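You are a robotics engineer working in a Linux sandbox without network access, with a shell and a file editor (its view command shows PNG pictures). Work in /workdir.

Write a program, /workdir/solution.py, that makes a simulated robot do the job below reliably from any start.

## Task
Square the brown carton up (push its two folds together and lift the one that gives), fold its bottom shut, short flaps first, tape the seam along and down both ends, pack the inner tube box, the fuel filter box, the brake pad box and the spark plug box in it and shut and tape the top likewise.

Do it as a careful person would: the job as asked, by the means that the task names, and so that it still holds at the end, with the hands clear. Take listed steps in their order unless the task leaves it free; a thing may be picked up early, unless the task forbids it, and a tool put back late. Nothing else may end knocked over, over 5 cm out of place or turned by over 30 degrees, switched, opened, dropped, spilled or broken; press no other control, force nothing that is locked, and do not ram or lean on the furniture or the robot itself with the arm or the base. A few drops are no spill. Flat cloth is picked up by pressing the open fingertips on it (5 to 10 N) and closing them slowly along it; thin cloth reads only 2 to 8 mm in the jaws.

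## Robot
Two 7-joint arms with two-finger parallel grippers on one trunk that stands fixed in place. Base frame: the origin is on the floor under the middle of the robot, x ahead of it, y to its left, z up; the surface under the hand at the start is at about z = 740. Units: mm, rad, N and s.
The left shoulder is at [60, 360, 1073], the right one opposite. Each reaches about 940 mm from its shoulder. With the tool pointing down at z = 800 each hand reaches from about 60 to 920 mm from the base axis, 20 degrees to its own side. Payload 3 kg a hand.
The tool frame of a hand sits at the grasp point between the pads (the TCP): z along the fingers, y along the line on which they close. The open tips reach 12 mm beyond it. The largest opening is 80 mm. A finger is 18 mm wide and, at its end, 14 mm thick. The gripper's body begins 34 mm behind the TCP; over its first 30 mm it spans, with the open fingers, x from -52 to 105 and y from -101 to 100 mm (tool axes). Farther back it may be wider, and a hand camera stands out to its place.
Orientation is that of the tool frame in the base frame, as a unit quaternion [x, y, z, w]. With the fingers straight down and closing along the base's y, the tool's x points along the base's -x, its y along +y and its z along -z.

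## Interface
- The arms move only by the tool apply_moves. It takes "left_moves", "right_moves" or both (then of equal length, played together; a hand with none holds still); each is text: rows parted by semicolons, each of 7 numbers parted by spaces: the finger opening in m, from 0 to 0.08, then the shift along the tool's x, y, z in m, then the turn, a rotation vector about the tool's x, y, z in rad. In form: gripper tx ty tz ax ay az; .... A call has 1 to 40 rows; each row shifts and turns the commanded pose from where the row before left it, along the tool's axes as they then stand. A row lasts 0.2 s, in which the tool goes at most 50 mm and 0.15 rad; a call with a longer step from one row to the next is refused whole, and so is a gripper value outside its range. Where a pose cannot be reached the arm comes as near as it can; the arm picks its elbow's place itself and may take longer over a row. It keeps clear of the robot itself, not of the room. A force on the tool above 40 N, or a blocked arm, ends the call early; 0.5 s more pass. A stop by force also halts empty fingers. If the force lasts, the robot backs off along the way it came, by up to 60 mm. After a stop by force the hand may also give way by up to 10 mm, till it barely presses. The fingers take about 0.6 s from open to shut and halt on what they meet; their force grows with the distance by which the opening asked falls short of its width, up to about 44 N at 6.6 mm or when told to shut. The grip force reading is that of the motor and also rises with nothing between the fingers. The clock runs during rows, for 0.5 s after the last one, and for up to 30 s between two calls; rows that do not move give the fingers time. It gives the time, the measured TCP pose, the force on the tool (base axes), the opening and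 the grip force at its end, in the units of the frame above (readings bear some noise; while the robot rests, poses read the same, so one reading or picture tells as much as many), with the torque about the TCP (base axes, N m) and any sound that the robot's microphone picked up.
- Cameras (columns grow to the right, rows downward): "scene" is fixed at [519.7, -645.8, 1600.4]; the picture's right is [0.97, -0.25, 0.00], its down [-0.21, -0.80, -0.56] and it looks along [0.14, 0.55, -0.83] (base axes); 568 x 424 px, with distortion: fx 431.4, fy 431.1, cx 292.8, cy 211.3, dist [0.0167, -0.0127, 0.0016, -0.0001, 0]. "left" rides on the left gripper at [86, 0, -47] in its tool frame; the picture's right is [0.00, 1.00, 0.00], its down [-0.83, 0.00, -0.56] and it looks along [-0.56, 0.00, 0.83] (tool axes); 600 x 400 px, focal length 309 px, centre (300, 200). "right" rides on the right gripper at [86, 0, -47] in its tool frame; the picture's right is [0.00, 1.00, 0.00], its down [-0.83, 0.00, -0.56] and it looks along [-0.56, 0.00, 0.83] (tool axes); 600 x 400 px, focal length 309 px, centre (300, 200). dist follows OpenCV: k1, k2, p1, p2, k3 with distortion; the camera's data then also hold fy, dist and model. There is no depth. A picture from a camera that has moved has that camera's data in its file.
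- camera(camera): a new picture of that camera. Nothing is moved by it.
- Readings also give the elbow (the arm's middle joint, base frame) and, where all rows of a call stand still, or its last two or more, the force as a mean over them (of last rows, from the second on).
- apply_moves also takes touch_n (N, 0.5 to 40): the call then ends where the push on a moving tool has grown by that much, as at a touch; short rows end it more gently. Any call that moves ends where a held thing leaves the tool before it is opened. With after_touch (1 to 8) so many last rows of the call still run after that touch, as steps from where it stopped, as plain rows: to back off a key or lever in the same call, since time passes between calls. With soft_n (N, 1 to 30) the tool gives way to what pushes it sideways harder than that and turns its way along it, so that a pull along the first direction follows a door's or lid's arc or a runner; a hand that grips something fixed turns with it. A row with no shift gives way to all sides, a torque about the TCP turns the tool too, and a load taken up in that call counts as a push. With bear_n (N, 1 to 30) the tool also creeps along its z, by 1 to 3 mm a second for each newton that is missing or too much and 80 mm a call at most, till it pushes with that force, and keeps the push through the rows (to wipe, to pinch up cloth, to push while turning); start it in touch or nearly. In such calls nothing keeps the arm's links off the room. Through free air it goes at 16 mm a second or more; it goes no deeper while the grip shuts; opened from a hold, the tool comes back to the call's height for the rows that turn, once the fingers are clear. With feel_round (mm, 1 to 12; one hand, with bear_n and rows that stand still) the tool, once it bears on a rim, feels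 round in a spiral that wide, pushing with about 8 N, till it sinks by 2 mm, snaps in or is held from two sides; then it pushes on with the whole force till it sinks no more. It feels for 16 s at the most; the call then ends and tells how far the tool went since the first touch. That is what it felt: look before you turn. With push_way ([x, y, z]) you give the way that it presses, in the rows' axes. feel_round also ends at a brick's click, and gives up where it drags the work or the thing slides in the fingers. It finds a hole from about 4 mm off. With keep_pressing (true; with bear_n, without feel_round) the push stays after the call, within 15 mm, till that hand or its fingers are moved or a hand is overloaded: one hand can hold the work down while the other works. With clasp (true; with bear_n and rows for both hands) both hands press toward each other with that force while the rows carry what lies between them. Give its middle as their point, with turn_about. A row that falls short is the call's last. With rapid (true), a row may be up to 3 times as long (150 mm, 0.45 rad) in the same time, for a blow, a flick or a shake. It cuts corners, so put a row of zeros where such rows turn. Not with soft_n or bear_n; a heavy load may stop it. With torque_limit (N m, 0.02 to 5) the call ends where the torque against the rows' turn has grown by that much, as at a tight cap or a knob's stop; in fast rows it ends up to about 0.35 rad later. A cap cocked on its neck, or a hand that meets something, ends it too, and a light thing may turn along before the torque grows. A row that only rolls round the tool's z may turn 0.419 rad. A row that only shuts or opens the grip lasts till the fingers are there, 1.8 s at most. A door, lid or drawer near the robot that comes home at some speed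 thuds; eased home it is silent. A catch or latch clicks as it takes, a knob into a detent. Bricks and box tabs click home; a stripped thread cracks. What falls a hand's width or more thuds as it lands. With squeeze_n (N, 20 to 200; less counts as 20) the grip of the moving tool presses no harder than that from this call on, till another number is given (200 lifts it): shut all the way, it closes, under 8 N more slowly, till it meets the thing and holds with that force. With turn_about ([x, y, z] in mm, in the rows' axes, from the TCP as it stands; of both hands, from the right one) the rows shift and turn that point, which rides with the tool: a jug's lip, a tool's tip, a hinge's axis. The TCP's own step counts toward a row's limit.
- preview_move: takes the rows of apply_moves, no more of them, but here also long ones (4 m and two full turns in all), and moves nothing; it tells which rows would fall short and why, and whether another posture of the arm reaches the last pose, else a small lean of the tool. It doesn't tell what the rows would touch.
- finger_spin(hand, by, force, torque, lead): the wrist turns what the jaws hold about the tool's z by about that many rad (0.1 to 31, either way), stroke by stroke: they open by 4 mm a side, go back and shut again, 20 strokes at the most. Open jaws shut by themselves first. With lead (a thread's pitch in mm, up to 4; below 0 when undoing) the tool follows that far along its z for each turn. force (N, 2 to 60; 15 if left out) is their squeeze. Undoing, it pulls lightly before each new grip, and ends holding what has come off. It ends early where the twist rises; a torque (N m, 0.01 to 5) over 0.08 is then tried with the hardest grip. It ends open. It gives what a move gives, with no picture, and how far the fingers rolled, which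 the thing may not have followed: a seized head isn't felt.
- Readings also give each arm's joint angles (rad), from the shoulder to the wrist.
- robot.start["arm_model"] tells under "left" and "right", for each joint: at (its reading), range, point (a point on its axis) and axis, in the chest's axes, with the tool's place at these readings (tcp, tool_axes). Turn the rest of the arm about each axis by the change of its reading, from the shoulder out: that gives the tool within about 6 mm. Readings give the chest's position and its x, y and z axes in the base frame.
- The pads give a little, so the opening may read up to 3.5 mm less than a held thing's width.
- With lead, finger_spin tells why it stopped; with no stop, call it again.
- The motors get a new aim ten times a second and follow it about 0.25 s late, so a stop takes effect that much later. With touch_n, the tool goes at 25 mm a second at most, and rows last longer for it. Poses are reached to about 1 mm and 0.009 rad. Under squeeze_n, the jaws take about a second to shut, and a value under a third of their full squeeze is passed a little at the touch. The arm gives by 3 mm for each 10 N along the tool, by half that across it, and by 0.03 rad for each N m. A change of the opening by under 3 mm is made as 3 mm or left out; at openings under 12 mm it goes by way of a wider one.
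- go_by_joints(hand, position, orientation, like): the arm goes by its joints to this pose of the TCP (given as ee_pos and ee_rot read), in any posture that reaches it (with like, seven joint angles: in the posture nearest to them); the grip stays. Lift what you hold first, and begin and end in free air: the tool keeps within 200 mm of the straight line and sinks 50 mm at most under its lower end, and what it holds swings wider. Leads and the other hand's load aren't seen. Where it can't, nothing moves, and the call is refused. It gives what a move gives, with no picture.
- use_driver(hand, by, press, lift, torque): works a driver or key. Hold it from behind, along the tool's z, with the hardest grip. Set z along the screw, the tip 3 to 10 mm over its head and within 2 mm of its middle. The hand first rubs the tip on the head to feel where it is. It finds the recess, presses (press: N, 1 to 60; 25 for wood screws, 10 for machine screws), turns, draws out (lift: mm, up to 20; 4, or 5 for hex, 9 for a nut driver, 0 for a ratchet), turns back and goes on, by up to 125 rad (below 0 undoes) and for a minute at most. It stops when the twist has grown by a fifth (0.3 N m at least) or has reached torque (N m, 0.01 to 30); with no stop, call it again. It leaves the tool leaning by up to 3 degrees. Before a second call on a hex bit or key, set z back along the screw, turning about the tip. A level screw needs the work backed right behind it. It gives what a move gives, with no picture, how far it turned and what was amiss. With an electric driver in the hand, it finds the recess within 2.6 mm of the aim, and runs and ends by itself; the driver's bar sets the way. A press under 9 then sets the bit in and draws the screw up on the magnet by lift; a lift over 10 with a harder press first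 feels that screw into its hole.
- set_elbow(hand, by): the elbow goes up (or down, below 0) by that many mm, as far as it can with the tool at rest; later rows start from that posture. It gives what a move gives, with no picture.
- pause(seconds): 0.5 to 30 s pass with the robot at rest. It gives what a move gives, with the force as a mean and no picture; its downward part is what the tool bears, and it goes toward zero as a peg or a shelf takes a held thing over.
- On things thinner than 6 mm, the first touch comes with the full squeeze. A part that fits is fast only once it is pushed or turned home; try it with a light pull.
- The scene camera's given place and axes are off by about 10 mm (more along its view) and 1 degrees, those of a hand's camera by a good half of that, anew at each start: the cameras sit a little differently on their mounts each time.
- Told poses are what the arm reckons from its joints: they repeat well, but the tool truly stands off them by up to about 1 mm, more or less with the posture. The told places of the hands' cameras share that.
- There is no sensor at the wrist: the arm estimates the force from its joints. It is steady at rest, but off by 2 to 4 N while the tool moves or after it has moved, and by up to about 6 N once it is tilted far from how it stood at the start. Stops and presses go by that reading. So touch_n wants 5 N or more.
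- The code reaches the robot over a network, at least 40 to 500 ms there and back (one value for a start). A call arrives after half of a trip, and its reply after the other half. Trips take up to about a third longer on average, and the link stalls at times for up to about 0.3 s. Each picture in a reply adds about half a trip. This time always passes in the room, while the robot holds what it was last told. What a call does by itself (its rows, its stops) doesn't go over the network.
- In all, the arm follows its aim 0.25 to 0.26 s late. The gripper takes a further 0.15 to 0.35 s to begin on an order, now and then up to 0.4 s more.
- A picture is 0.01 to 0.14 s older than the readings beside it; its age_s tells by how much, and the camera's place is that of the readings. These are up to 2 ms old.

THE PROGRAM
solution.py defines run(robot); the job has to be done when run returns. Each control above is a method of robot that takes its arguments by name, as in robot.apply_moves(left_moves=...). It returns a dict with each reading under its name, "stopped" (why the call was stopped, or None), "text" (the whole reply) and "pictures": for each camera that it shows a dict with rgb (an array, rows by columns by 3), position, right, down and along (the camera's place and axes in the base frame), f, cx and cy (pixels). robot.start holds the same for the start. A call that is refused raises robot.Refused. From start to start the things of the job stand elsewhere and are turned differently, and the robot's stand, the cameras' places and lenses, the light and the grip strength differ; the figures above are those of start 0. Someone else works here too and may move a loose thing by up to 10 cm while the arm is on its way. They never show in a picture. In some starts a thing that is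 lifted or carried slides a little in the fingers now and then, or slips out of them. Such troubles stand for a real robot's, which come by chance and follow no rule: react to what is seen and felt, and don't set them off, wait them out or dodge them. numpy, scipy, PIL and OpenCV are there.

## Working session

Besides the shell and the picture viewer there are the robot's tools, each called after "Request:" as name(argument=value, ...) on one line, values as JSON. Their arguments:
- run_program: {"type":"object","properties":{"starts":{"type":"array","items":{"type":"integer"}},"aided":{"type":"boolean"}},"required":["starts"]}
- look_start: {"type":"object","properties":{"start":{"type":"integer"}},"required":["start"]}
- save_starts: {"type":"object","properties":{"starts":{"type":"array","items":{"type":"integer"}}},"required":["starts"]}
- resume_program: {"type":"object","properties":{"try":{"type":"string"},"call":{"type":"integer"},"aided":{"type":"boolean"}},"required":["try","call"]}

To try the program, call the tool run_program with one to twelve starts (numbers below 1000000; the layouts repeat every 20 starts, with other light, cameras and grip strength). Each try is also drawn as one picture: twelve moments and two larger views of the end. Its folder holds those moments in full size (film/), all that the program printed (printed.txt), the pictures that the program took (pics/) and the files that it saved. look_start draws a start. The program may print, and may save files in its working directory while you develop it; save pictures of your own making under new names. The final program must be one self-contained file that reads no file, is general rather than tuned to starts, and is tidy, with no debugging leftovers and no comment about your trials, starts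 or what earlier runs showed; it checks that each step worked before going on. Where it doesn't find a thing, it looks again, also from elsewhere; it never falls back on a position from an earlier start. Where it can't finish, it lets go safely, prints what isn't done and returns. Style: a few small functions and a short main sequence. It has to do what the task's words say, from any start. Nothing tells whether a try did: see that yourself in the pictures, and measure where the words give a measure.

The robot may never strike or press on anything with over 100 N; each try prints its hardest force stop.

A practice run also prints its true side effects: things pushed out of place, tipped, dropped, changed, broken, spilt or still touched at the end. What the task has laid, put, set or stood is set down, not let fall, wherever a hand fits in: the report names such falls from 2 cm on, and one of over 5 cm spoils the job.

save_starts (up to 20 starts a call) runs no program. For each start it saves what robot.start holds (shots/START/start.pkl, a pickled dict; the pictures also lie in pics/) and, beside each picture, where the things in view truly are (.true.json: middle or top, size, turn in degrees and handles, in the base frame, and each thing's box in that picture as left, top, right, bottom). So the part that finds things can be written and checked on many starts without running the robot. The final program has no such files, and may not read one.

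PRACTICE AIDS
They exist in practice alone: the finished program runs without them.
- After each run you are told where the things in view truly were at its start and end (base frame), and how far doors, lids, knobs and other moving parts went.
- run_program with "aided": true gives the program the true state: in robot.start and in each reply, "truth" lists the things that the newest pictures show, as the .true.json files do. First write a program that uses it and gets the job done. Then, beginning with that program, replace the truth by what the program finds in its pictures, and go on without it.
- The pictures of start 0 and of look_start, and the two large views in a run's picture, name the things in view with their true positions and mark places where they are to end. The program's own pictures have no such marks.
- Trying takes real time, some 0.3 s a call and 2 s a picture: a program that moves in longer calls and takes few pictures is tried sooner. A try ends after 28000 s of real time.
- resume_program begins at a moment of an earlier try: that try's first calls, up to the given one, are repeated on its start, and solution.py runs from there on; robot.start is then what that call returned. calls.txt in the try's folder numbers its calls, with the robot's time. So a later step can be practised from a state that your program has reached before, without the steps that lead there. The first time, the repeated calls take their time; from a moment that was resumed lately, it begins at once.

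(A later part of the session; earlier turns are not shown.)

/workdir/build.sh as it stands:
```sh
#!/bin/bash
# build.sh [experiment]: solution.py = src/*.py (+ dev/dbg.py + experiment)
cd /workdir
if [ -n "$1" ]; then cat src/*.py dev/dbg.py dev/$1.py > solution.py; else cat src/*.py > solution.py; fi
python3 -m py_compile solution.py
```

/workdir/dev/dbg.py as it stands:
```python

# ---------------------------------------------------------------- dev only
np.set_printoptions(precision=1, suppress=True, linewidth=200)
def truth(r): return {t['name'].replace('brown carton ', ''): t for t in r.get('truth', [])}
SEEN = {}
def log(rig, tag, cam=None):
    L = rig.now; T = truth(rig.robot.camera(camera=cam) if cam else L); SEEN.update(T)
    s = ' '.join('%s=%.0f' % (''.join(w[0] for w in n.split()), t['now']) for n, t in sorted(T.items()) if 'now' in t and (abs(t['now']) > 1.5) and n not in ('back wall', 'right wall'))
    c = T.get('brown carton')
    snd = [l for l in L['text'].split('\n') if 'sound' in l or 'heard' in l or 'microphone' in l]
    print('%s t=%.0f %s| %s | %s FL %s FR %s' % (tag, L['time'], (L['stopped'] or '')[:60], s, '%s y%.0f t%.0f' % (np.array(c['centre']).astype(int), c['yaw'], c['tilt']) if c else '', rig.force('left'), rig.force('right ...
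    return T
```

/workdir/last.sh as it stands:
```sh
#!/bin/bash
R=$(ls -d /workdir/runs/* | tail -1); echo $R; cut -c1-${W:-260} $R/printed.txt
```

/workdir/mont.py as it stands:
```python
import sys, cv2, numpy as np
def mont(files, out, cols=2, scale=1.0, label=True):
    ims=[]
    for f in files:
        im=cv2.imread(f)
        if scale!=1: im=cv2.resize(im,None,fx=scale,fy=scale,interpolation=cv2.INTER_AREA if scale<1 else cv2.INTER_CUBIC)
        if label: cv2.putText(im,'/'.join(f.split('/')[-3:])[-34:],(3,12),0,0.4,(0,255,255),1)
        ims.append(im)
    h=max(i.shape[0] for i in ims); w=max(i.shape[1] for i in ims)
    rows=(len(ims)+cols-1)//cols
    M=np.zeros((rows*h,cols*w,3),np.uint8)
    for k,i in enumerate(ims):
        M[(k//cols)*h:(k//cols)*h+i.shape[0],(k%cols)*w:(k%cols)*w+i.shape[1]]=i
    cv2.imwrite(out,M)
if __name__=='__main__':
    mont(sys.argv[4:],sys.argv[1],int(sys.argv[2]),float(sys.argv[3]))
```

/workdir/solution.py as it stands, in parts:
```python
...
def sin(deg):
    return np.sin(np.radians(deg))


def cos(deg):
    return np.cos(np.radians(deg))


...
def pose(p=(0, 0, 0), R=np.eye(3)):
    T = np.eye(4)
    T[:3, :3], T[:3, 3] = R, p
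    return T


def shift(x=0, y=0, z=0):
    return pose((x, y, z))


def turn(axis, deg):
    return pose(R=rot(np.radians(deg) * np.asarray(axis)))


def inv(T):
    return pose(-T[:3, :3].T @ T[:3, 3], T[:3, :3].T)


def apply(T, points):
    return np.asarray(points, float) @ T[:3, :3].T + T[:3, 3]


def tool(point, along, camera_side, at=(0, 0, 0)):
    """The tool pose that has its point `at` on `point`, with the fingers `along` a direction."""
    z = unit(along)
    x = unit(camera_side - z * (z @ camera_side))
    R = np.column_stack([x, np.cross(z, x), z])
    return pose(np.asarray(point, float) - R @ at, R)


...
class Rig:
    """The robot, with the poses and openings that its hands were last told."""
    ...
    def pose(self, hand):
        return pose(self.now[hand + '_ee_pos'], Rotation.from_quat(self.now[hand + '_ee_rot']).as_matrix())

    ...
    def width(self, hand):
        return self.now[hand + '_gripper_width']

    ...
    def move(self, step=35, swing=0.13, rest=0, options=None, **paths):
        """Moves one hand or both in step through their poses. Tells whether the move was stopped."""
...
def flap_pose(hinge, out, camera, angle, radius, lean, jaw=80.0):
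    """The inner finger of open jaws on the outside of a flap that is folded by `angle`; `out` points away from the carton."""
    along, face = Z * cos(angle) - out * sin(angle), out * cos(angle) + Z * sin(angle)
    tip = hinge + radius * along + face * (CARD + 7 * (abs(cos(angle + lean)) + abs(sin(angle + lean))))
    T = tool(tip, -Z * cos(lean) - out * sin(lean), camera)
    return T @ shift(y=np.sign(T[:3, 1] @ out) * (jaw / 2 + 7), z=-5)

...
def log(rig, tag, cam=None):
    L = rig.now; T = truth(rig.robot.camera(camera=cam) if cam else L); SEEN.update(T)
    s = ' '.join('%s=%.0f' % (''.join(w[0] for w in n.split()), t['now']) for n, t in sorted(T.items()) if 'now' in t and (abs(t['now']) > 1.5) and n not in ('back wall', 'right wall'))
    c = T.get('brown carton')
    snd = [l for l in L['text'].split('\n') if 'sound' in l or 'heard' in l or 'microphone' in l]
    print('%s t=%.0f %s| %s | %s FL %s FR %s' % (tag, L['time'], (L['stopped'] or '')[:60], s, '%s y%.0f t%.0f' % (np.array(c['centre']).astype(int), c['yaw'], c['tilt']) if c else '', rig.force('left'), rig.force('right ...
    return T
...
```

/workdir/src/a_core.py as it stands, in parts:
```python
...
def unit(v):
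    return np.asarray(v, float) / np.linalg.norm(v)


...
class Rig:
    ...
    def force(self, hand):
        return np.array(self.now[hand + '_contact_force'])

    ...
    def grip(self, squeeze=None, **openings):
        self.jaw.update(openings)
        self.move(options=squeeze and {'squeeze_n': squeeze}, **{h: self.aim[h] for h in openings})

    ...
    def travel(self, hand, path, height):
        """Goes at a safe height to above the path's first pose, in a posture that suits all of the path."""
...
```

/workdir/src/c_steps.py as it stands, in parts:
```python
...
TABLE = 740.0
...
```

View /workdir/v/a.png

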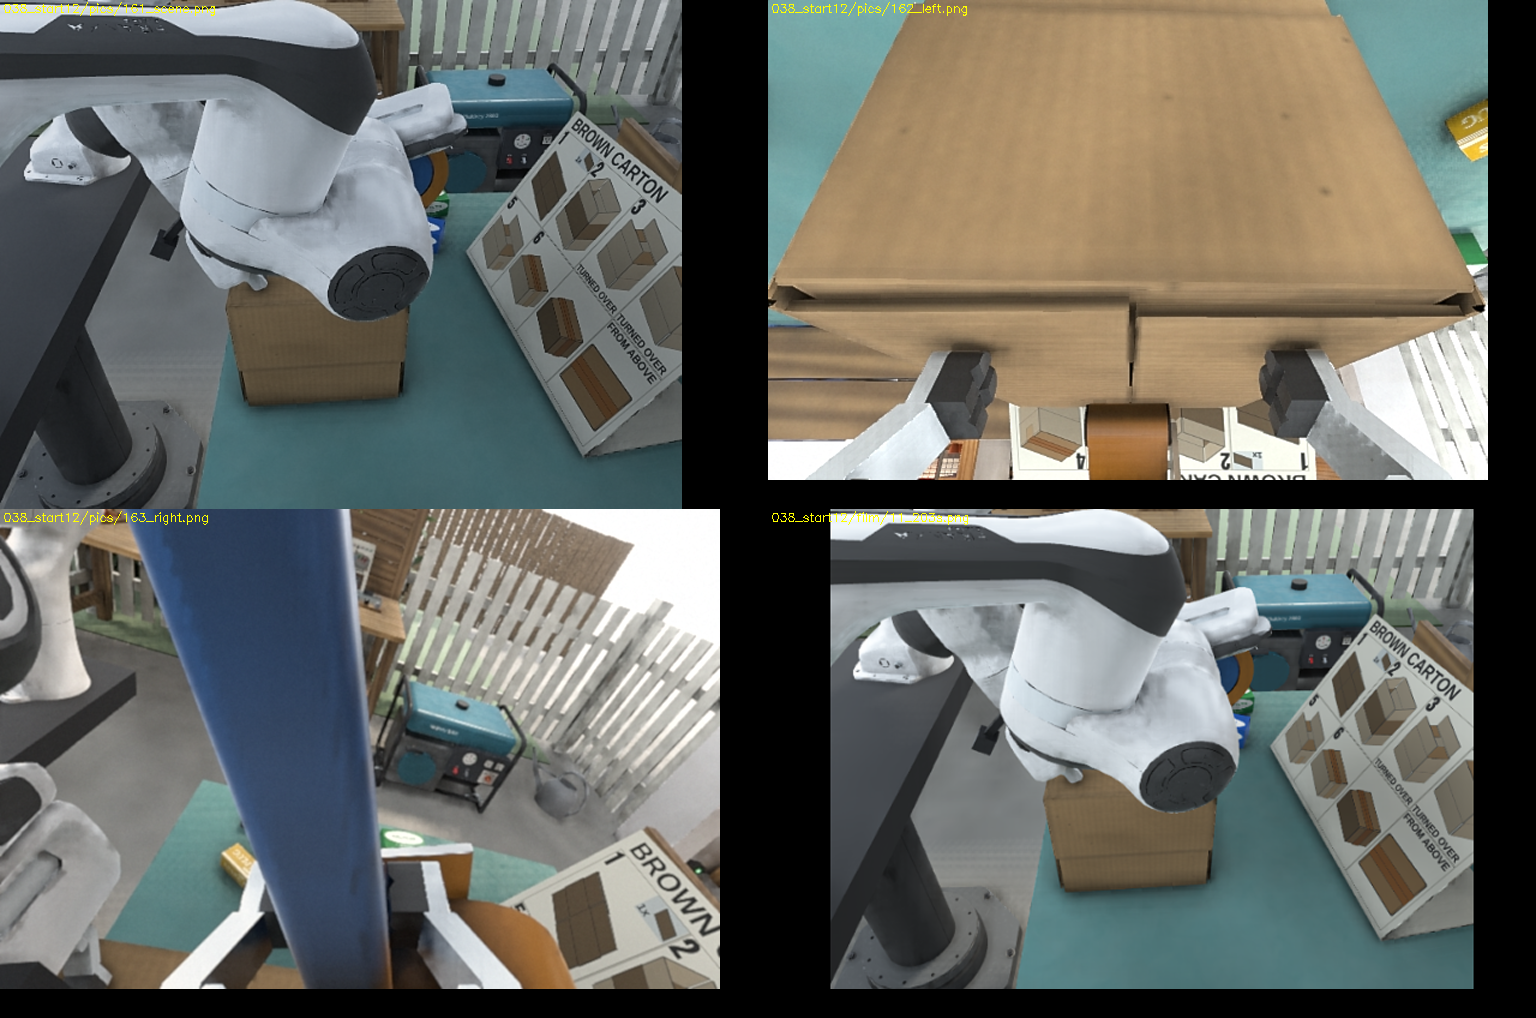

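```bash
cd /workdir; grep -n "squeeze\|grip(" runs/014_start7/solution.py | tail -5; cat > dev/e8.py <<'E'
HELD = shift(-42, -17, -2) @ tool((0, 0, 0), -Z, -X)
def gun_pose(F, x, z, psi):
    return F @ shift(x, 0, z) @ turn(Y, -psi) @ pose(R=np.column_stack([-Z, X, -Y])) @ shift(-141.5, 50.5, 0) @ HELD
def run(robot):
    rig = Rig(robot); rig.jaw.update(right=0, left=80)
    F = pose((581, -248.5, 927)) @ turn(Z, 2)
    def hold(z, lean=25): return F @ shift(-80, 0, 3.5 + z) @ turn(Y, -lean) @ tool((0, 0, 0), -Z, -X, at=(9, 0, 12))
    def side(z, x=20): return F @ shift(z=z) @ flap_pose(np.array([x, 75, 0]), Y, -X, 90, 17, 42)
    rig.aim = {'left': shift(1, .5) @ hold(-10), 'right': gun_pose(F, 50, 8.5, 15)}
    def G(x, z, psi, tag='', step=8, cam=None):
        rig.move(step=step, right=gun_pose(F, x, z, psi)); T = log(rig, '%s %d %d %d' % (tag, x, z, psi), cam)
        g = T.get('blue tape gun')
        if g:
            N = rig.pose('right') @ inv(HELD); h = apply(inv(N), g['handles'][0]) - apply(inv(N), g['centre'])
            tw = np.degrees(np.arctan2(-h[1], -h[0]) - np.arctan2(18.3, 92.9))
            print('           twist %.1f' % tw, 'roller', apply(inv(F) @ N @ shift(-42, -17) @ turn(Z, tw) @ shift(42, 17), (141.5, -50.5, 0)), 'w', rig.width('right'), rig.now['right_ft_torque'])
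    G(50, 11, 8, 'upright'); G(50, 11, 2, 'upright')
    rig.move(step=12, left=[hold(15), shift(y=110, z=40) @ hold(0)]); log(rig, 'left off')
    rig.move(left=[shift(y=30) @ side(30, -40), side(15)]); rig.move(step=5, left=side(-6)); log(rig, 'left side')
    for x in (0, -50, -95): G(x, 11, 2, 'top')
    G(-95, 12, 25, 'lean'); G(-97, 12, 50, 'lean')
    for a in (90, 110, 130, 150, 180): G(-105 + 12 * cos(a), 0 + 12 * sin(a), 50, 'round')
    for z in (-15, -30, -48): G(-117, z, 50, 'down')
    robot.camera(camera='left')
    for psi in (42, 36, 30, 24): G(-117, -48, psi, 'cut')
    G(-140, -48, 30, 'away', cam='left')
    G(-170, 0, 30, 'away', cam='scene')
E
./build.sh e8
```

```text
(no output)
```

Request:
resume_program(try="038_start12", call=125, aided=true)

```text
start 12: the program ran to its end; ended at 240 s after 27 calls; force stops 0; side effects: pc carton front bottom is still touched; pc gun is still touched; picture: runs/039_start12/film.png
truly, at the start (base frame, mm): brown carton middle [626.0, -163.0, 742.0], turned -88.0 degrees; inner tube box middle [749.0, 35.0, 762.0], turned 157.0 degrees; brown carton inside top [577.0, -165.0, 818.0], turned -88.0 degrees; fuel filter box middle [789.0, 131.0, 760.0], turned 7.0 degrees; brake pad box middle [557.0, 145.0, 751.0], turned -106.0 degrees; spark plug box middle [561.0, 24.0, 753.0], turned 146.0 degrees; brown carton back bottom flap middle [537.0, -316.0, 751.0], turned to 0.0 degrees (shut 90.0, open 0.0); brown carton right bottom flap middle [542.0, -346.0, 744.0], turned to -0.0 degrees (shut 90.0, open 0.0); brown carton back wall middle [631.0, -313.0, 751.0], turned to 178.0 degrees (shut 90.0, open 0.0); brown carton right wall middle [632.0, -344.0, 744.0], turned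 to 2.0 degrees (shut 90.0, open 0.0); brown carton front bottom flap middle [532.0, -167.0, 742.0], turned to 0.0 degrees (shut 90.0, open 0.0); brown carton back top flap middle [725.0, -310.0, 751.0], turned to 0.0 degrees (shut 90.0, open 0.0); brown carton right top flap middle [722.0, -340.0, 744.0], turned to -0.0 degrees (shut 90.0, open 0.0); brown carton left bottom flap middle [535.0, -136.0, 748.0], turned to 0.0 degrees (shut 90.0, open 0.0); brown carton left wall middle [625.0, -133.0, 748.0], turned to 2.0 degrees (shut 90.0, open 0.0); blue tape gun middle [673.0, -565.0, 769.0], turned 20.0 degrees
truly, at the end (base frame, mm): brown carton middle [579.0, -172.0, 871.0], turned -178.0 degrees; inner tube box middle [749.0, 35.0, 762.0], turned 157.0 degrees; brown carton inside top [582.0, -248.0, 921.0], turned -178.0 degrees; fuel filter box middle [789.0, 131.0, 760.0], turned 7.0 degrees; brake pad box middle [557.0, 145.0, 751.0], turned -106.0 degrees; brown carton front bottom flap middle [580.0, -210.0, 927.0], turned to 90.6 degrees (shut 90.0, open 0.0); blue tape gun middle [388.0, -249.0, 1065.0], turned 26.0 degrees; brown carton left bottom flap middle [648.0, -245.0, 918.0], turned to 97.1 degrees (shut 90.0, open 0.0); brown carton right bottom flap middle [510.0, -252.0, 921.0], turned to 92.7 degrees (shut 90.0, open 0.0); brown carton left wall middle [686.0, -246.0, 871.0], turned to 88.1 degrees (shut 90.0, open 0.0); brown carton front top flap middle [579.0, -172.0, 778.0], turned to 1.3 degrees (shut 90.0, open 0.0); brown carton back bottom flap middle [578.0, -287.0, 927.0], turned to 90.4 degrees (shut 90.0, open 0.0); brown carton right wall middle [472.0, -252.0, 871.0], turned to 88.1 degrees (shut 90.0, open 0.0); brown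 carton back wall middle [579.0, -325.0, 871.0], turned to 91.9 degrees (shut 90.0, open 0.0); brown carton left top flap middle [686.0, -246.0, 782.0], turned to 0.0 degrees (shut 90.0, open 0.0); brown carton right top flap middle [472.0, -251.0, 782.0], turned to 0.0 degrees (shut 90.0, open 0.0)
truly, parts that move: brown carton back bottom flap turns from 90 (shut) to 0 (open) degrees: 0 at the start, 0 to 90.4 on the way, 90.4 at the end; brown carton right bottom flap turns from 90 (shut) to 0 (open) degrees: -0 at the start, -0 to 93.3 on the way, 92.7 at the end; brown carton back wall turns from 90 (shut) to 0 (open) degrees: 178 at the start, 91.9 to 178 on the way, 91.9 at the end; brown carton right wall turns from 90 (shut) to 0 (open) degrees: 2 at the start, 2 to 88.1 on the way, 88.1 at the end; brown carton front bottom flap turns from 90 (shut) to 0 (open) degrees: 0 at the start, 0 to 90.6 on the way, 90.6 at the end; brown carton back top flap turns from 90 (shut) to 0 (open) degrees: 0 at the start, -0.3 to 1.6 on the way, 1 at the end; brown carton right top flap turns from 90 (shut) to 0 (open) degrees: -0 at the start, -0 to -0 on the way, 0 at the end; brown carton left bottom flap turns from 90 (shut) to 0 (open) degrees: 0 at the start, 0 to 97.9 on the way, 97.1 at the end
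.57, -0.09]
round -112 9 50 t=226 | bbf=90 fbf=90 lbf=90 lw=88 rbf=90 | [ 579 -172  871] y-178 t90 FL [0.1 0.4 7.6] FR [3.6 0.7 5.7]
           twist -0.3 roller [-108.8   -1.3   12.4] w 22.0 [0.14, -0.95, 0.14]
round -115 5 50 t=227 | bbf=90 fbf=90 lbf=90 lw=88 rbf=90 | [ 579 -172  871] y-178 t90 FL [0.4 0.  7.4] FR [1.6 2.6 8.7]
           twist -0.2 roller [-109.7   -0.8   11.9] w 22.0 [0.06, -1.36, 0.02]
round -117 0 50 t=228 | bbf=90 fbf=90 lbf=90 lw=88 rbf=90 | [ 579 -172  871] y-178 t90 FL [ 0.5 -0.2  7.3] FR [0.7 3.  9.6]
           twist 2.1 roller [-107.    -1.    11.3] w 22.6 [0.03, -1.46, 0.08]
down -117 -15 50 t=229 | bbf=90 fbf=90 lbf=90 lw=88 rbf=90 | [ 579 -171  871] y-178 t90 FL [0.2 0.5 7.5] FR [-1.   1.  11.1]
           twist 7.5 roller [-93.1  -0.4  10.7] w 24.5 [0.01, -1.55, -0.08]
down -117 -30 50 t=230 | bbf=90 fbf=90 lbf=90 lw=88 rbf=90 | [ 579 -171  871] y-178 t90 FL [ 0.3 -0.1  7.3] FR [ 0.4  2.3 11.5] heard: rip
           twist 12.7 roller [-82.5  -0.5  10.9] w 26.7 [0.07, -1.88, 0.02]
down -117 -48 50 t=231 | bbf=90 fbf=90 lbf=90 lw=88 rbf=90 | [ 579 -171  871] y-178 t90 FL [ 0.9 -0.3  7.1] FR [ 0.2  1.8 13.3]
           twist 18.9 roller [-71.    0.4  11.9] w 29.1 [0.1, -2.19, 0.06]
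cut -117 -48 42 t=232 | bbf=90 fbf=90 lbf=90 lw=88 rbf=90 | [ 579 -171  871] y-178 t90 FL [0.  0.9 7.7] FR [-1.1  2.6 13.7] heard: rip
           twist 21.1 roller [-58.9  -0.1  11.8] w 30.1 [0.2, -2.32, 0.0]
cut -117 -48 36 t=234 | bbf=90 fbf=90 lbf=90 lw=88 rbf=90 | [ 579 -171  871] y-178 t90 FL [0.  0.4 7.3] FR [-1.4  2.3 17.8] heard: rip
           twist 21.9 roller [-50.   -0.2  11.2] w 30.7 [0.11, -2.71, 0.0]
cut -117 -48 30 t=235 | bbf=90 fbf=90 ftf=2 lbf=90 lw=88 rbf=90 | [ 579 -171  871] y-178 t90 FL [-0.1  0.9  7.3] FR [-0.5  0.9 21.9]
           twist 23.2 roller [-39.2  -2.2  10.4] w 31.9 [-0.09, -3.48, -0.08]
cut -117 -48 24 t=236 | bbf=90 fbf=91 ftf=2 lbf=96 lw=88 rbf=93 | [ 579 -170  871] y-178 t90 FL [0.5 3.1 6.2] FR [-2.6 -1.7 33.1] heard: rip
           twist 32.9 roller [-18.7  -2.7  14.4] w 38.1 [0.2, -4.78, -0.6]
away -140 -48 30 t=238 | bbf=90 fbf=91 ftf=2 lbf=98 lw=88 rbf=93 | [ 579 -171  871] y-178 t90 FL [1.1 1.1 6.3] FR [ 4.9  1.6 16. ]
           twist 33.1 roller [-54.9   0.2  14.9] w 38.1 [0.45, -3.04, 0.14]
away -170 0 30 t=240 | bbf=90 fbf=91 lbf=97 lw=88 rbf=93 | [ 579 -172  871] y-178 t90 FL [0.7 1.  7.2] FR [ 1.7  1.2 -4.7] heard: snap
           twist -1.0 roller [-187.3    2.1   -8. ] w 22.0 [0.34, 0.11, -0.05]
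```

```bash
cd /workdir; W=170 ./last.sh | sed 's/bbf=9. //; s/fbf=9. //; s/lbf=9. //; s/rbf=9. //' | head -14; python3 mont.py v/a.png 2 1.1 $(ls $(ls -d runs/* | tail -1)/pics/*.png | tail -3) $(ls -d runs/* | tail -1)/film/11*.png
```

```text
/workdir/runs/039_start12
upright 50 11 8 t=204 | lw=88 | [ 579 -172  871] y-178 t90 FL [-0.2 -0.5 14.8] FR [ 3.2  1.4 10.4] heard: rip
           twist -1.0 roller [49.3  1.  15.6] w 22.0 [0.16, -0.13, 0.06]
upright 50 11 2 t=205 | lw=88 | [ 579 -172  871] y-178 t90 FL [-0.4 -0.1 14.9] FR [ 1.9  1.  11.9]
           twist -0.8 roller [45.9 -0.  15.9] w 22.0 [0.12, 0.25, -0.19]
left off t=208 | lw=88 | [ 579 -171  871] y-178 t90 FL [-0.7 -1.5 -0.5] FR [ 3.6  1.5 10.8]
left side t=212 | lw=88 | [ 579 -171  871] y-178 t90 FL [0.5 0.2 6.1] FR [ 2.8  1.9 10.6]
top 0 11 2 t=214 | lw=88 | [ 579 -171  871] y-178 t90 FL [0.  0.1 6.6] FR [ 5.3  2.3 14.6] heard: rip, rip
           twist -0.8 roller [-2.7  0.8 16. ] w 22.0 [0.44, 0.01, 0.19]
top -50 11 2 t=216 | lw=88 | [ 579 -171  871] y-178 t90 FL [-0.1  0.5  7. ] FR [ 5.   2.4 15.1] heard: rip
           twist -0.8 roller [-52.3   0.7  15.9] w 22.0 [0.47, 0.08, 0.09]
top -95 11 2 t=218 | lw=88 | [ 579 -171  871] y-178 t90 FL [-0.1  0.6  7.5] FR [ 4.6  1.4 16.2] heard: rip
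           twist -0.7 roller [-98.1   0.3  15.6] w 22.0 [0.17, 0.24, 0.0]
lean -95 12 25 t=221 | lw=88 | [ 579 -171  871] y-178 t90 FL [0.3 0.6 7.3] FR [2.  1.8 9.9]
```

View /workdir/v/a.png

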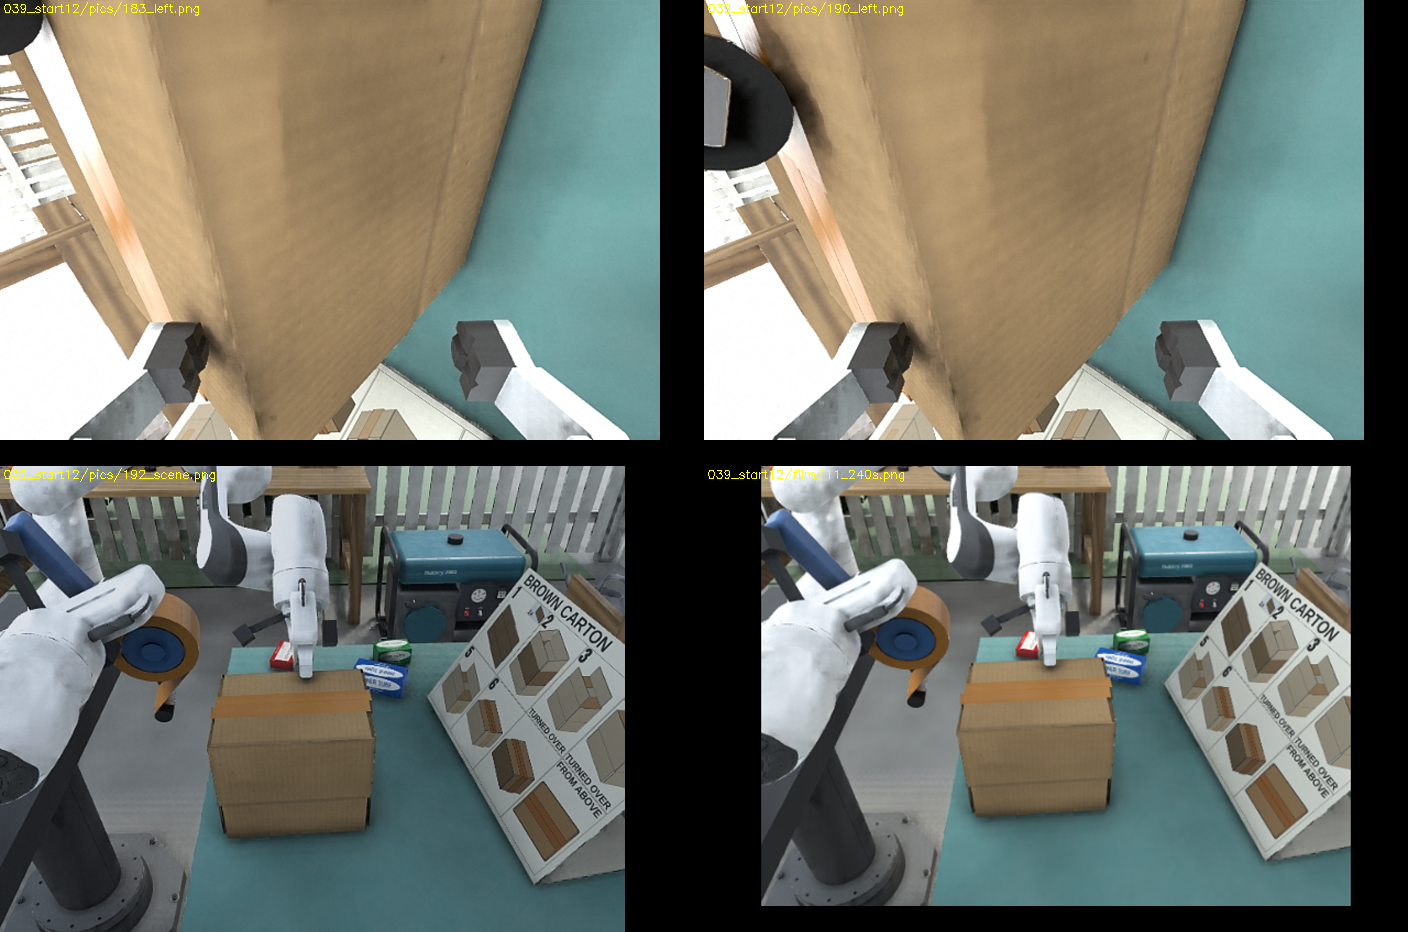

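```bash
cd /workdir; sed -n '126,$p' runs/039_start12/calls.txt | tr '\n' ';'; cat >> src/a_core.py <<'E'


def viewing(eye, target):
    """The tool pose whose camera stands at `eye` and looks at `target`, upright."""
    ahead = unit(np.subtract(target, eye))
    back = unit(Z * (Z @ ahead) - ahead)
    up = unit(np.cross(np.cross(ahead, back), ahead)) * np.sign(-Z @ ahead)
    return tool(eye, ahead * cos(34) + up * sin(34), up * cos(34) - ahead * sin(34), at=(86, 0, -47))
E
cat > dev/e9.py <<'E'
def run(robot):
    rig = Rig(robot); rig.jaw.update(right=0, left=80)
    F = pose((581, -248.5, 927)) @ turn(Z, 2)
    rig.move(left=shift(y=40, z=80) @ rig.aim['left'], right=shift(y=-250, z=60) @ rig.aim['right'])
    for eye, at in (((190, 130, 130), (108, 0, -20)), ((-230, 60, 120), (-108, 0, -20))):
        T = viewing(apply(F, eye), apply(F, at)); print(T)
        rig.travel('left', [T], TABLE + 280); log(rig, 'view', 'left')
E
./build.sh e9
```

```text
126 203.7 s apply_moves;127 204.9 s apply_moves;128 208.1 s apply_moves;129 210.5 s apply_moves;130 212.1 s apply_moves;131 214.1 s apply_moves;132 216.1 s apply_moves;133 217.9 s apply_moves;134 220.7 s apply_moves;135 223.5 s apply_moves;136 224.5 s apply_moves;137 225.2 s apply_moves;138 226.0 s apply_moves;139 226.8 s apply_moves;140 227.6 s apply_moves;141 228.6 s apply_moves;142 229.6 s apply_moves;143 230.8 s apply_moves;144 230.9 s camera;145 232.3 s apply_moves;146 233.5 s apply_moves;147 234.7 s apply_moves;148 235.9 s apply_moves;149 237.7 s apply_moves;150 237.8 s camera;151 240.1 s apply_moves;152 240.2 s camera;
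```

```bash
cd /workdir; python3 - <<'E'
s=open('src/a_core.py').read()
i=s.index('def viewing')
s=s[:i]+'''def viewing(eye, target):
    """The tool pose whose camera stands at `eye` and looks at `target`, with the fingers on the far side."""
    ahead = unit(np.subtract(target, eye))
    up = unit(Z - ahead * ahead[2])
    return tool(eye, ahead * cos(34) - up * sin(34), -ahead * sin(34) - up * cos(34), at=(86, 0, -47))
'''
open('src/a_core.py','w').write(s)
E
sed -i 's/(((190, 130, 130), (108, 0, -20)), ((-230, 60, 120), (-108, 0, -20)))/(((200, 170, 150), (108, 0, -20)), ((-250, 90, 150), (-108, 0, -20)))/' dev/e9.py; ./build.sh e9
```

```text
(no output)
```

Request:
resume_program(try="039_start12", call=151)

```text
start 12: the program crashed; ended at 242 s after 1 calls; force stops 0; side effects: pc gun is still touched; picture: runs/040_start12/film.png
truly, at the start (base frame, mm): brown carton middle [626.0, -163.0, 742.0], turned -88.0 degrees; inner tube box middle [749.0, 35.0, 762.0], turned 157.0 degrees; brown carton inside top [577.0, -165.0, 818.0], turned -88.0 degrees; fuel filter box middle [789.0, 131.0, 760.0], turned 7.0 degrees; brake pad box middle [557.0, 145.0, 751.0], turned -106.0 degrees; spark plug box middle [561.0, 24.0, 753.0], turned 146.0 degrees; brown carton back bottom flap middle [537.0, -316.0, 751.0], turned to 0.0 degrees (shut 90.0, open 0.0); brown carton right bottom flap middle [542.0, -346.0, 744.0], turned to -0.0 degrees (shut 90.0, open 0.0); brown carton back wall middle [631.0, -313.0, 751.0], turned to 178.0 degrees (shut 90.0, open 0.0); brown carton right wall middle [632.0, -344.0, 744.0], turned to 2.0 degrees (shut 90.0, open 0.0); brown carton front bottom flap middle [532.0, -167.0, 742.0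], turned to 0.0 degrees (shut 90.0, open 0.0); brown carton back top flap middle [725.0, -310.0, 751.0], turned to 0.0 degrees (shut 90.0, open 0.0); brown carton right top flap middle [722.0, -340.0, 744.0], turned to -0.0 degrees (shut 90.0, open 0.0); brown carton left bottom flap middle [535.0, -136.0, 748.0], turned to 0.0 degrees (shut 90.0, open 0.0); brown carton left wall middle [625.0, -133.0, 748.0], turned to 2.0 degrees (shut 90.0, open 0.0); blue tape gun middle [673.0, -565.0, 769.0], turned 20.0 degrees
truly, at the end (base frame, mm): brown carton middle [579.0, -171.0, 871.0], turned -178.0 degrees; inner tube box middle [749.0, 35.0, 762.0], turned 157.0 degrees; brown carton inside top [582.0, -248.0, 921.0], turned -178.0 degrees; fuel filter box middle [789.0, 131.0, 760.0], turned 7.0 degrees; brake pad box middle [557.0, 145.0, 751.0], turned -106.0 degrees; spark plug box middle [561.0, 24.0, 753.0], turned 146.0 degrees; blue tape gun middle [388.0, -499.0, 1125.0], turned 26.0 degrees; brown carton front bottom flap middle [580.0, -210.0, 927.0], turned to 90.5 degrees (shut 90.0, open 0.0); brown carton left bottom flap middle [648.0, -245.0, 920.0], turned to 95.2 degrees (shut 90.0, open 0.0); brown carton right bottom flap middle [510.0, -251.0, 922.0], turned to 92.3 degrees (shut 90.0, open 0.0); brown carton back bottom flap middle [578.0, -287.0, 927.0], turned to 90.4 degrees (shut 90.0, open 0.0); brown carton left wall middle [686.0, -245.0, 871.0], turned to 88.1 degrees (shut 90.0, open 0.0); brown carton right wall middle [472.0, -251.0, 871.0], turned to 88.1 degrees (shut 90.0, open 0.0); brown carton back wall middle [579.0, -325.0, 871.0], turned to 91.9 degrees (shut 90.0, open 0.0); brown carton left top flap middle [686.0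, -245.0, 782.0], turned to 0.0 degrees (shut 90.0, open 0.0); brown carton right top flap middle [472.0, -251.0, 782.0], turned to 0.0 degrees (shut 90.0, open 0.0)
truly, parts that move: brown carton back bottom flap turns from 90 (shut) to 0 (open) degrees: 0 at the start, 0 to 90.4 on the way, 90.4 at the end; brown carton right bottom flap turns from 90 (shut) to 0 (open) degrees: -0 at the start, -0 to 93.3 on the way, 92.3 at the end; brown carton back wall turns from 90 (shut) to 0 (open) degrees: 178 at the start, 91.9 to 178 on the way, 91.9 at the end; brown carton right wall turns from 90 (shut) to 0 (open) degrees: 2 at the start, 2 to 88.1 on the way, 88.1 at the end; brown carton front bottom flap turns from 90 (shut) to 0 (open) degrees: 0 at the start, 0 to 90.6 on the way, 90.5 at the end; brown carton back top flap turns from 90 (shut) to 0 (open) degrees: 0 at the start, -0.3 to 1.1 on the way, 1.1 at the end; brown carton right top flap turns from 90 (shut) to 0 (open) degrees: -0 at the start, -0 to -0 on the way, 0 at the end; brown carton left bottom flap turns from 90 (shut) to 0 (open) degrees: 0 at the start, 0 to 97.9 on the way, 95.2 at the end
[[   0.4    0.9   -0.1  732.6]
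 [   0.9   -0.4   -0.2 -156.8]
 [  -0.3   -0.    -1.  1053.3]
 [   0.     0.     0.     1. ]]
      travel left ease -9.00 best -9.00 None
Traceback (most recent call last):
  File "solution.py", line 310, in run
    rig.travel('left', [T], TABLE + 280); log(rig, 'view', 'left')
    ~~~~~~~~~~^^^^^^^^^^^^^^^^^^^^^^^^^^
  File "solution.py", line 240, in travel
    raise Trouble('the %s arm does not reach' % hand)
<run_path>.Trouble: the left arm does not reach
```

```bash
cd /workdir; python3 mont.py v/a.png 2 1.2 $(ls $(ls -d runs/* | tail -1)/pics/*.png | tail -2)
```

```text
ls: cannot access 'runs/040_start12/pics/*.png': No such file or directory
Traceback (most recent call last):
  File "/workdir/mont.py", line 16, in <module>
    mont(sys.argv[4:],sys.argv[1],int(sys.argv[2]),float(sys.argv[3]))
    ~~~~^^^^^^^^^^^^^^^^^^^^^^^^^^^^^^^^^^^^^^^^^^^^^^^^^^^^^^^^^^^^^^
  File "/workdir/mont.py", line 9, in mont
    h=max(i.shape[0] for i in ims); w=max(i.shape[1] for i in ims)
ValueError: max() iterable argument is empty
```

View /workdir/v/a.png

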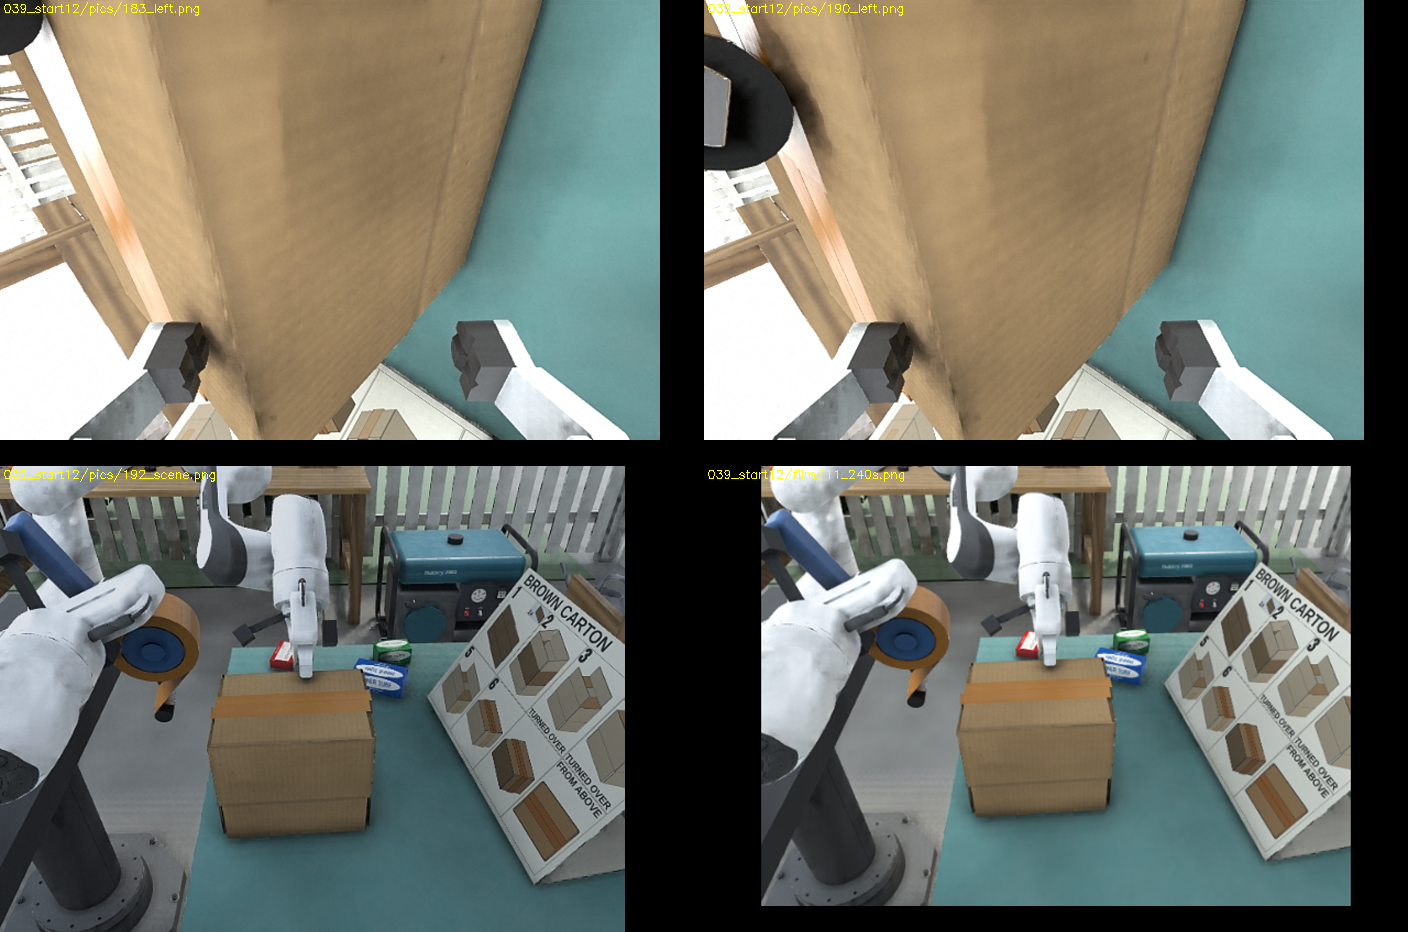

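```bash
cd /workdir
cat > dev/e8.py <<'E'
HELD = shift(-42, -17, -2) @ tool((0, 0, 0), -Z, -X)
def gun_pose(F, x, z, psi):
    return F @ shift(x, 0, z) @ turn(Y, -psi) @ pose(R=np.column_stack([-Z, X, -Y])) @ shift(-141.5, 50.5, 0) @ HELD
def run(robot):
    rig = Rig(robot); rig.jaw.update(right=0, left=80)
    F = pose((581, -248.5, 927)) @ turn(Z, 2)
    def side(z, x=20): return F @ shift(z=z) @ flap_pose(np.array([x, 75, 0]), Y, -X, 90, 17, 42)
    rig.aim = {'left': side(-6), 'right': gun_pose(F, -95, 11, 2)}
    def G(x, z, psi, tag='', step=8, cam=None):
        rig.move(step=step, right=gun_pose(F, x, z, psi)); T = truth(rig.now); g = T.get('blue tape gun'); s = ''
        if g:
            N = rig.pose('right') @ inv(HELD); h = apply(inv(N), g['handles'][0]) - apply(inv(N), g['centre'])
            tw = np.degrees(np.arctan2(-h[1], -h[0]) - np.arctan2(18.3, 92.9))
            s = 'twist %.1f roller %s' % (tw, apply(inv(F) @ N @ shift(-42, -17) @ turn(Z, tw) @ shift(42, 17), (141.5, -50.5, 0)))
        print(tag, '%d %d %d' % (x, z, psi), s, rig.force('right'), rig.now['right_ft_torque'][1], [l for l in rig.now['text'].split('\n') if 'heard' in l], T['brown carton']['centre'][:2])
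    rig.move(step=5, left=side(-9))
    G(-103, 13, 2, 'end'); G(-103, 14, 25, 'lean'); G(-105, 14, 52, 'lean')
    for x, z in ((-115, 12), (-122, 7), (-124, 0), (-122, -8), (-118, -10), (-115, -12), (-114, -30), (-114, -48)): G(x, z, 52, 'round')
    for psi in (46, 40, 34, 28, 22): G(-114, -48, psi, 'cut')
    for x in (-125, -140, -160, -190): G(x, -48, 30, 'away')
    G(-190, 30, 30, 'up')
    rig.move(left=shift(y=60, z=90) @ rig.aim['left'])
    gun = pose((673, -565, 769)) @ turn(Z, 20)
    rig.move(right=shift(y=-150, z=30) @ rig.aim['right'])
    rig.travel('right', [shift(z=100) @ gun @ HELD, gun @ HELD], TABLE + 300)
    rig.move(right=shift(z=20) @ gun @ HELD); rig.move(step=6, right=shift(z=1) @ gun @ HELD); log(rig, 'gun down')
    rig.grip(right=60); rig.move(right=shift(z=100) @ gun @ HELD)
    for eye, at in (((200, -140, 140), (108, 0, -20)), ((-250, -60, 150), (-108, 0, -20))):
        T = viewing(apply(F, eye), apply(F, at))
        try: rig.travel('right', [T], TABLE + 280); log(rig, 'view', 'right')
        except Trouble as e: print(e)
E
./build.sh e8
```

```text
(no output)
```

Request:
resume_program(try="039_start12", call=133, aided=true)

```text
start 12: the program ran to its end; ended at 272 s after 34 calls; force stops 3, the hardest at 42 N; side effects: none; picture: runs/041_start12/film.png
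truly, at the start (base frame, mm): brown carton middle [626.0, -163.0, 742.0], turned -88.0 degrees; inner tube box middle [749.0, 35.0, 762.0], turned 157.0 degrees; brown carton inside top [577.0, -165.0, 818.0], turned -88.0 degrees; fuel filter box middle [789.0, 131.0, 760.0], turned 7.0 degrees; brake pad box middle [557.0, 145.0, 751.0], turned -106.0 degrees; spark plug box middle [561.0, 24.0, 753.0], turned 146.0 degrees; brown carton back bottom flap middle [537.0, -316.0, 751.0], turned to 0.0 degrees (shut 90.0, open 0.0); brown carton right bottom flap middle [542.0, -346.0, 744.0], turned to -0.0 degrees (shut 90.0, open 0.0); brown carton back wall middle [631.0, -313.0, 751.0], turned to 178.0 degrees (shut 90.0, open 0.0); brown carton right wall middle [632.0, -344.0, 744.0], turned to 2.0 degrees (shut 90.0, open 0.0); brown carton front bottom flap middle [532.0, -167.0, 742.0], turned to 0.0 degrees (shut 90.0, open 0.0); brown carton back top flap middle [725.0, -310.0, 751.0], turned to 0.0 degrees (shut 90.0, open 0.0); brown carton right top flap middle [722.0, -340.0, 744.0], turned to -0.0 degrees (shut 90.0, open 0.0); brown carton left bottom flap middle [535.0, -136.0, 748.0], turned to 0.0 degrees (shut 90.0, open 0.0); brown carton left wall middle [625.0, -133.0, 748.0], turned to 2.0 degrees (shut 90.0, open 0.0); blue tape gun middle [673.0, -565.0, 769.0], turned 20.0 degrees
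truly, at the end (base frame, mm): brown carton middle [633.0, -160.0, 871.0], turned -169.0 degrees; inner tube box middle [749.0, 35.0, 762.0], turned 157.0 degrees; brown carton inside top [648.0, -235.0, 921.0], turned -169.0 degrees; fuel filter box middle [789.0, 131.0, 760.0], turned 7.0 degrees; brake pad box middle [557.0, 145.0, 751.0], turned -106.0 degrees; spark plug box middle [561.0, 24.0, 753.0], turned 146.0 degrees; brown carton front bottom flap middle [641.0, -197.0, 927.0], turned to 90.3 degrees (shut 90.0, open 0.0); brown carton right bottom flap middle [579.0, -250.0, 923.0], turned to 90.0 degrees (shut 90.0, open 0.0); brown carton left bottom flap middle [713.0, -221.0, 923.0], turned to 90.0 degrees (shut 90.0, open 0.0); brown carton back bottom flap middle [651.0, -274.0, 927.0], turned to 90.3 degrees (shut 90.0, open 0.0); brown carton right wall middle [541.0, -257.0, 871.0], turned to 88.1 degrees (shut 90.0, open 0.0); brown carton left wall middle [751.0, -215.0, 871.0], turned to 88.1 degrees (shut 90.0, open 0.0); brown carton front top flap middle [633.0, -160.0, 778.0], turned to 0.3 degrees (shut 90.0, open 0.0); brown carton back wall middle [659.0, -311.0, 871.0], turned to 91.9 degrees (shut 90.0, open 0.0); brown carton right top flap middle [541.0, -256.0, 782.0], turned to 0.0 degrees (shut 90.0, open 0.0); brown carton left top flap middle [751.0, -215.0, 782.0], turned to 0.0 degrees (shut 90.0, open 0.0)
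truly, parts that move: brown carton back bottom flap turns from 90 (shut) to 0 (open) degrees: 0 at the start, -1.5 to 90.4 on the way, 90.3 at the end; brown carton right bottom flap turns from 90 (shut) to 0 (open) degrees: -0 at the start, -0 to 160 on the way, 90 at the end; brown carton back wall turns from 90 (shut) to 0 (open) degrees: 178 at the start, 45 to 178 on the way, 91.9 at the end; brown carton right wall turns from 90 (shut) to 0 (open) degrees: 2 at the start, 2 to 135 on the way, 88.1 at the end; brown carton front bottom flap turns from 90 (shut) to 0 (open) degrees: 0 at the start, -1.5 to 90.4 on the way, 90.3 at the end; brown carton back top flap turns from 90 (shut) to 0 (open) degrees: 0 at the start, 0 to 1.7 on the way, 1.3 at the end; brown carton right top flap turns from 90 (shut) to 0 (open) degrees: -0 at the start, -0 to -0 on the way, 0 at the end; brown carton left bottom flap turns from 90 (shut) to 0 (open) degrees: 0 at the start, 0 to 161.8 on the way, 90 at the end
[0.  1.6 5.5] -0.1 [] [579.0, -171.0]
lean -105 14 52 twist -0.9 roller [-106.1   -0.9   11.9] [ 2.   2.2 -0.1] -0.17 [] [579.0, -171.0]
round -115 12 52 twist -0.1 roller [-116.6   -1.8    9.8] [-0.8  2.1 -0.9] 0.06 [] [579.0, -171.0]
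round -122 7 52 twist -0.8 roller [-124.1   -1.8    3.6] [ 1.9  2.5 -3.4] 0.11 [] [579.0, -171.0]
round -124 0 52 twist -0.6 roller [-126.2   -1.7   -3.6] [ 2.1  2.9 -4.5] 0.33 [] [579.0, -171.0]
round -122 -8 52 twist -0.4 roller [-124.    -0.7   -6.9] [-8.6  1.1  9.3] -0.05 ['heard: rip'] [580.0, -171.0]
round -118 -10 52 twist -0.8 roller [-121.8   -0.8   -7.6] [-13.4  -1.   12.6] -0.21 [] [582.0, -170.0]
round -115 -12 52 twist -0.7 roller [-117.7   -1.1   -7.6] [-14.6  -0.9  17.5] -0.42 [] [585.0, -169.0]
round -114 -30 52 twist 4.5 roller [-101.6    1.6   -9.3] [-17.9  -0.8  19.3] -1.2 [] [597.0, -166.0]
round -114 -48 52 twist 10.6 roller [-88.4   0.9 -11.6] [-15.5   0.7  15.9] -1.37 [] [606.0, -164.0]
cut -114 -48 46 twist 11.7 roller [-82.4   1.1 -11. ] [-14.   -1.6  16.8] -1.49 [] [611.0, -163.0]
cut -114 -48 40 twist 13.6 roller [-74.9   1.6  -9. ] [-17.9  -2.   22.3] -1.5 [] [615.0, -162.0]
cut -114 -48 34 twist 12.9 roller [-70.9   1.8  -8.1] [-2.4  0.1  6.3] -0.72 [] [619.0, -162.0]
cut -114 -48 28 twist -0.9 roller [-106.9    2.   -38.8] [ 1.5  2.7 -4.2] 0.07 [] [633.0, -159.0]
cut -114 -48 22 twist -0.9 roller [-117.2   -1.2  -47. ] [ 1.6  1.2 -3.6] 0.04 [] [633.0, -159.0]
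away -125 -48 30 twist -0.7 roller [-127.9   -0.3  -48. ] [ 1.2  1.4 -4. ] 0.24 [] [633.0, -159.0]
away -140 -48 30 twist -0.6 roller [-142.5   -0.2  -47.6] [ 2.4  1.3 -2.8] -0.03 ['heard: snap'] [633.0, -159.0]
away -160 -48 30 twist -1.0 roller [-164.5   -0.2  -48.7] [ 1.8  0.7 -3.7] -0.04 [] [633.0, -160.0]
away -190 -48 30 twist -1.0 roller [-194.2   -0.6  -48.3] [ 2.9  2.  -3.8] 0.18 [] [633.0, -160.0]
up -190 30 30 twist -0.6 roller [-193.3   -0.5   31.2] [ 1.8  2.  -3.7] 0.16 [] [633.0, -160.0]
      travel right ease 0.38 best 0.86 [ 0.5  0.4 -1.   1.8  0.4  1.1 -1. ]
gun down t=260 | bbf=90 fbf=90 lbf=90 lw=88 rbf=90 | [ 633 -160  871] y-169 t90 FL [ 1.1  0.3 -0.8] FR [ 0.1 -0.6 -2.6]
      travel right ease 1.00 best -9.00 None
view t=268 | bbf=90 fbf=90 lbf=90 lw=88 rbf=90 | [ 633 -160  871] y-169 t90 FL [-0.1  0.7 -2.4] FR [-1.1 -1.1  0.1]
      travel right ease 0.27 best 0.33 [-0.8 -1.   0.9  2.7  0.9  1.2 -0.9]
view t=272 | bbf=90 fbf=90 lbf=90 lw=88 rbf=90 | [ 633 -160  871] y-169 t90 FL [-0.8  0.7 -1.8] FR [ 1.1 -0.3  0.6]
```

```bash
cd /workdir; W=170 ./last.sh | head -9; python3 mont.py v/a.png 2 1.2 $(ls $(ls -d runs/* | tail -1)/pics/*.png | tail -2)
```

```text
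/workdir/runs/041_start12
end -103 13 2 twist -0.7 roller [-106.2   -0.9   15.5] [ 3.3  1.9 10.3] 0.08 [] [579.0, -171.0]
lean -103 14 25 twist -0.9 roller [-106.3   -0.5   14.2] [0.  1.6 5.5] -0.1 [] [579.0, -171.0]
lean -105 14 52 twist -0.9 roller [-106.1   -0.9   11.9] [ 2.   2.2 -0.1] -0.17 [] [579.0, -171.0]
round -115 12 52 twist -0.1 roller [-116.6   -1.8    9.8] [-0.8  2.1 -0.9] 0.06 [] [579.0, -171.0]
round -122 7 52 twist -0.8 roller [-124.1   -1.8    3.6] [ 1.9  2.5 -3.4] 0.11 [] [579.0, -171.0]
round -124 0 52 twist -0.6 roller [-126.2   -1.7   -3.6] [ 2.1  2.9 -4.5] 0.33 [] [579.0, -171.0]
round -122 -8 52 twist -0.4 roller [-124.    -0.7   -6.9] [-8.6  1.1  9.3] -0.05 ['heard: rip'] [580.0, -171.0]
round -118 -10 52 twist -0.8 roller [-121.8   -0.8   -7.6] [-13.4  -1.   12.6] -0.21 [] [582.0, -170.0]
```

```bash
cd /workdir; R=runs/041_start12; ls $R/film $R/pics; python3 mont.py v/a.png 2 1.15 $(ls $R/pics/*.png | tail -2) $R/film/0[78]*.png; grep -l "tape gun" shots/*/pics/*.true.json | head -3; ls runs/00[5-9]*/pics runs/01[0-3]*/pics 2>/dev/null | grep png | wc -l
```

```text
runs/041_start12/film:
00_0s.png
01_27s.png
02_48s.png
03_64s.png
04_82s.png
05_107s.png
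06_119s.png
07_141s.png
08_167s.png
09_197s.png
10_232s.png
11_272s.png

runs/041_start12/pics:
197_right.json
197_right.png
199_right.json
199_right.png
shots/1/pics/000_left.true.json
shots/1/pics/000_right.true.json
shots/1/pics/000_scene.true.json
44
```

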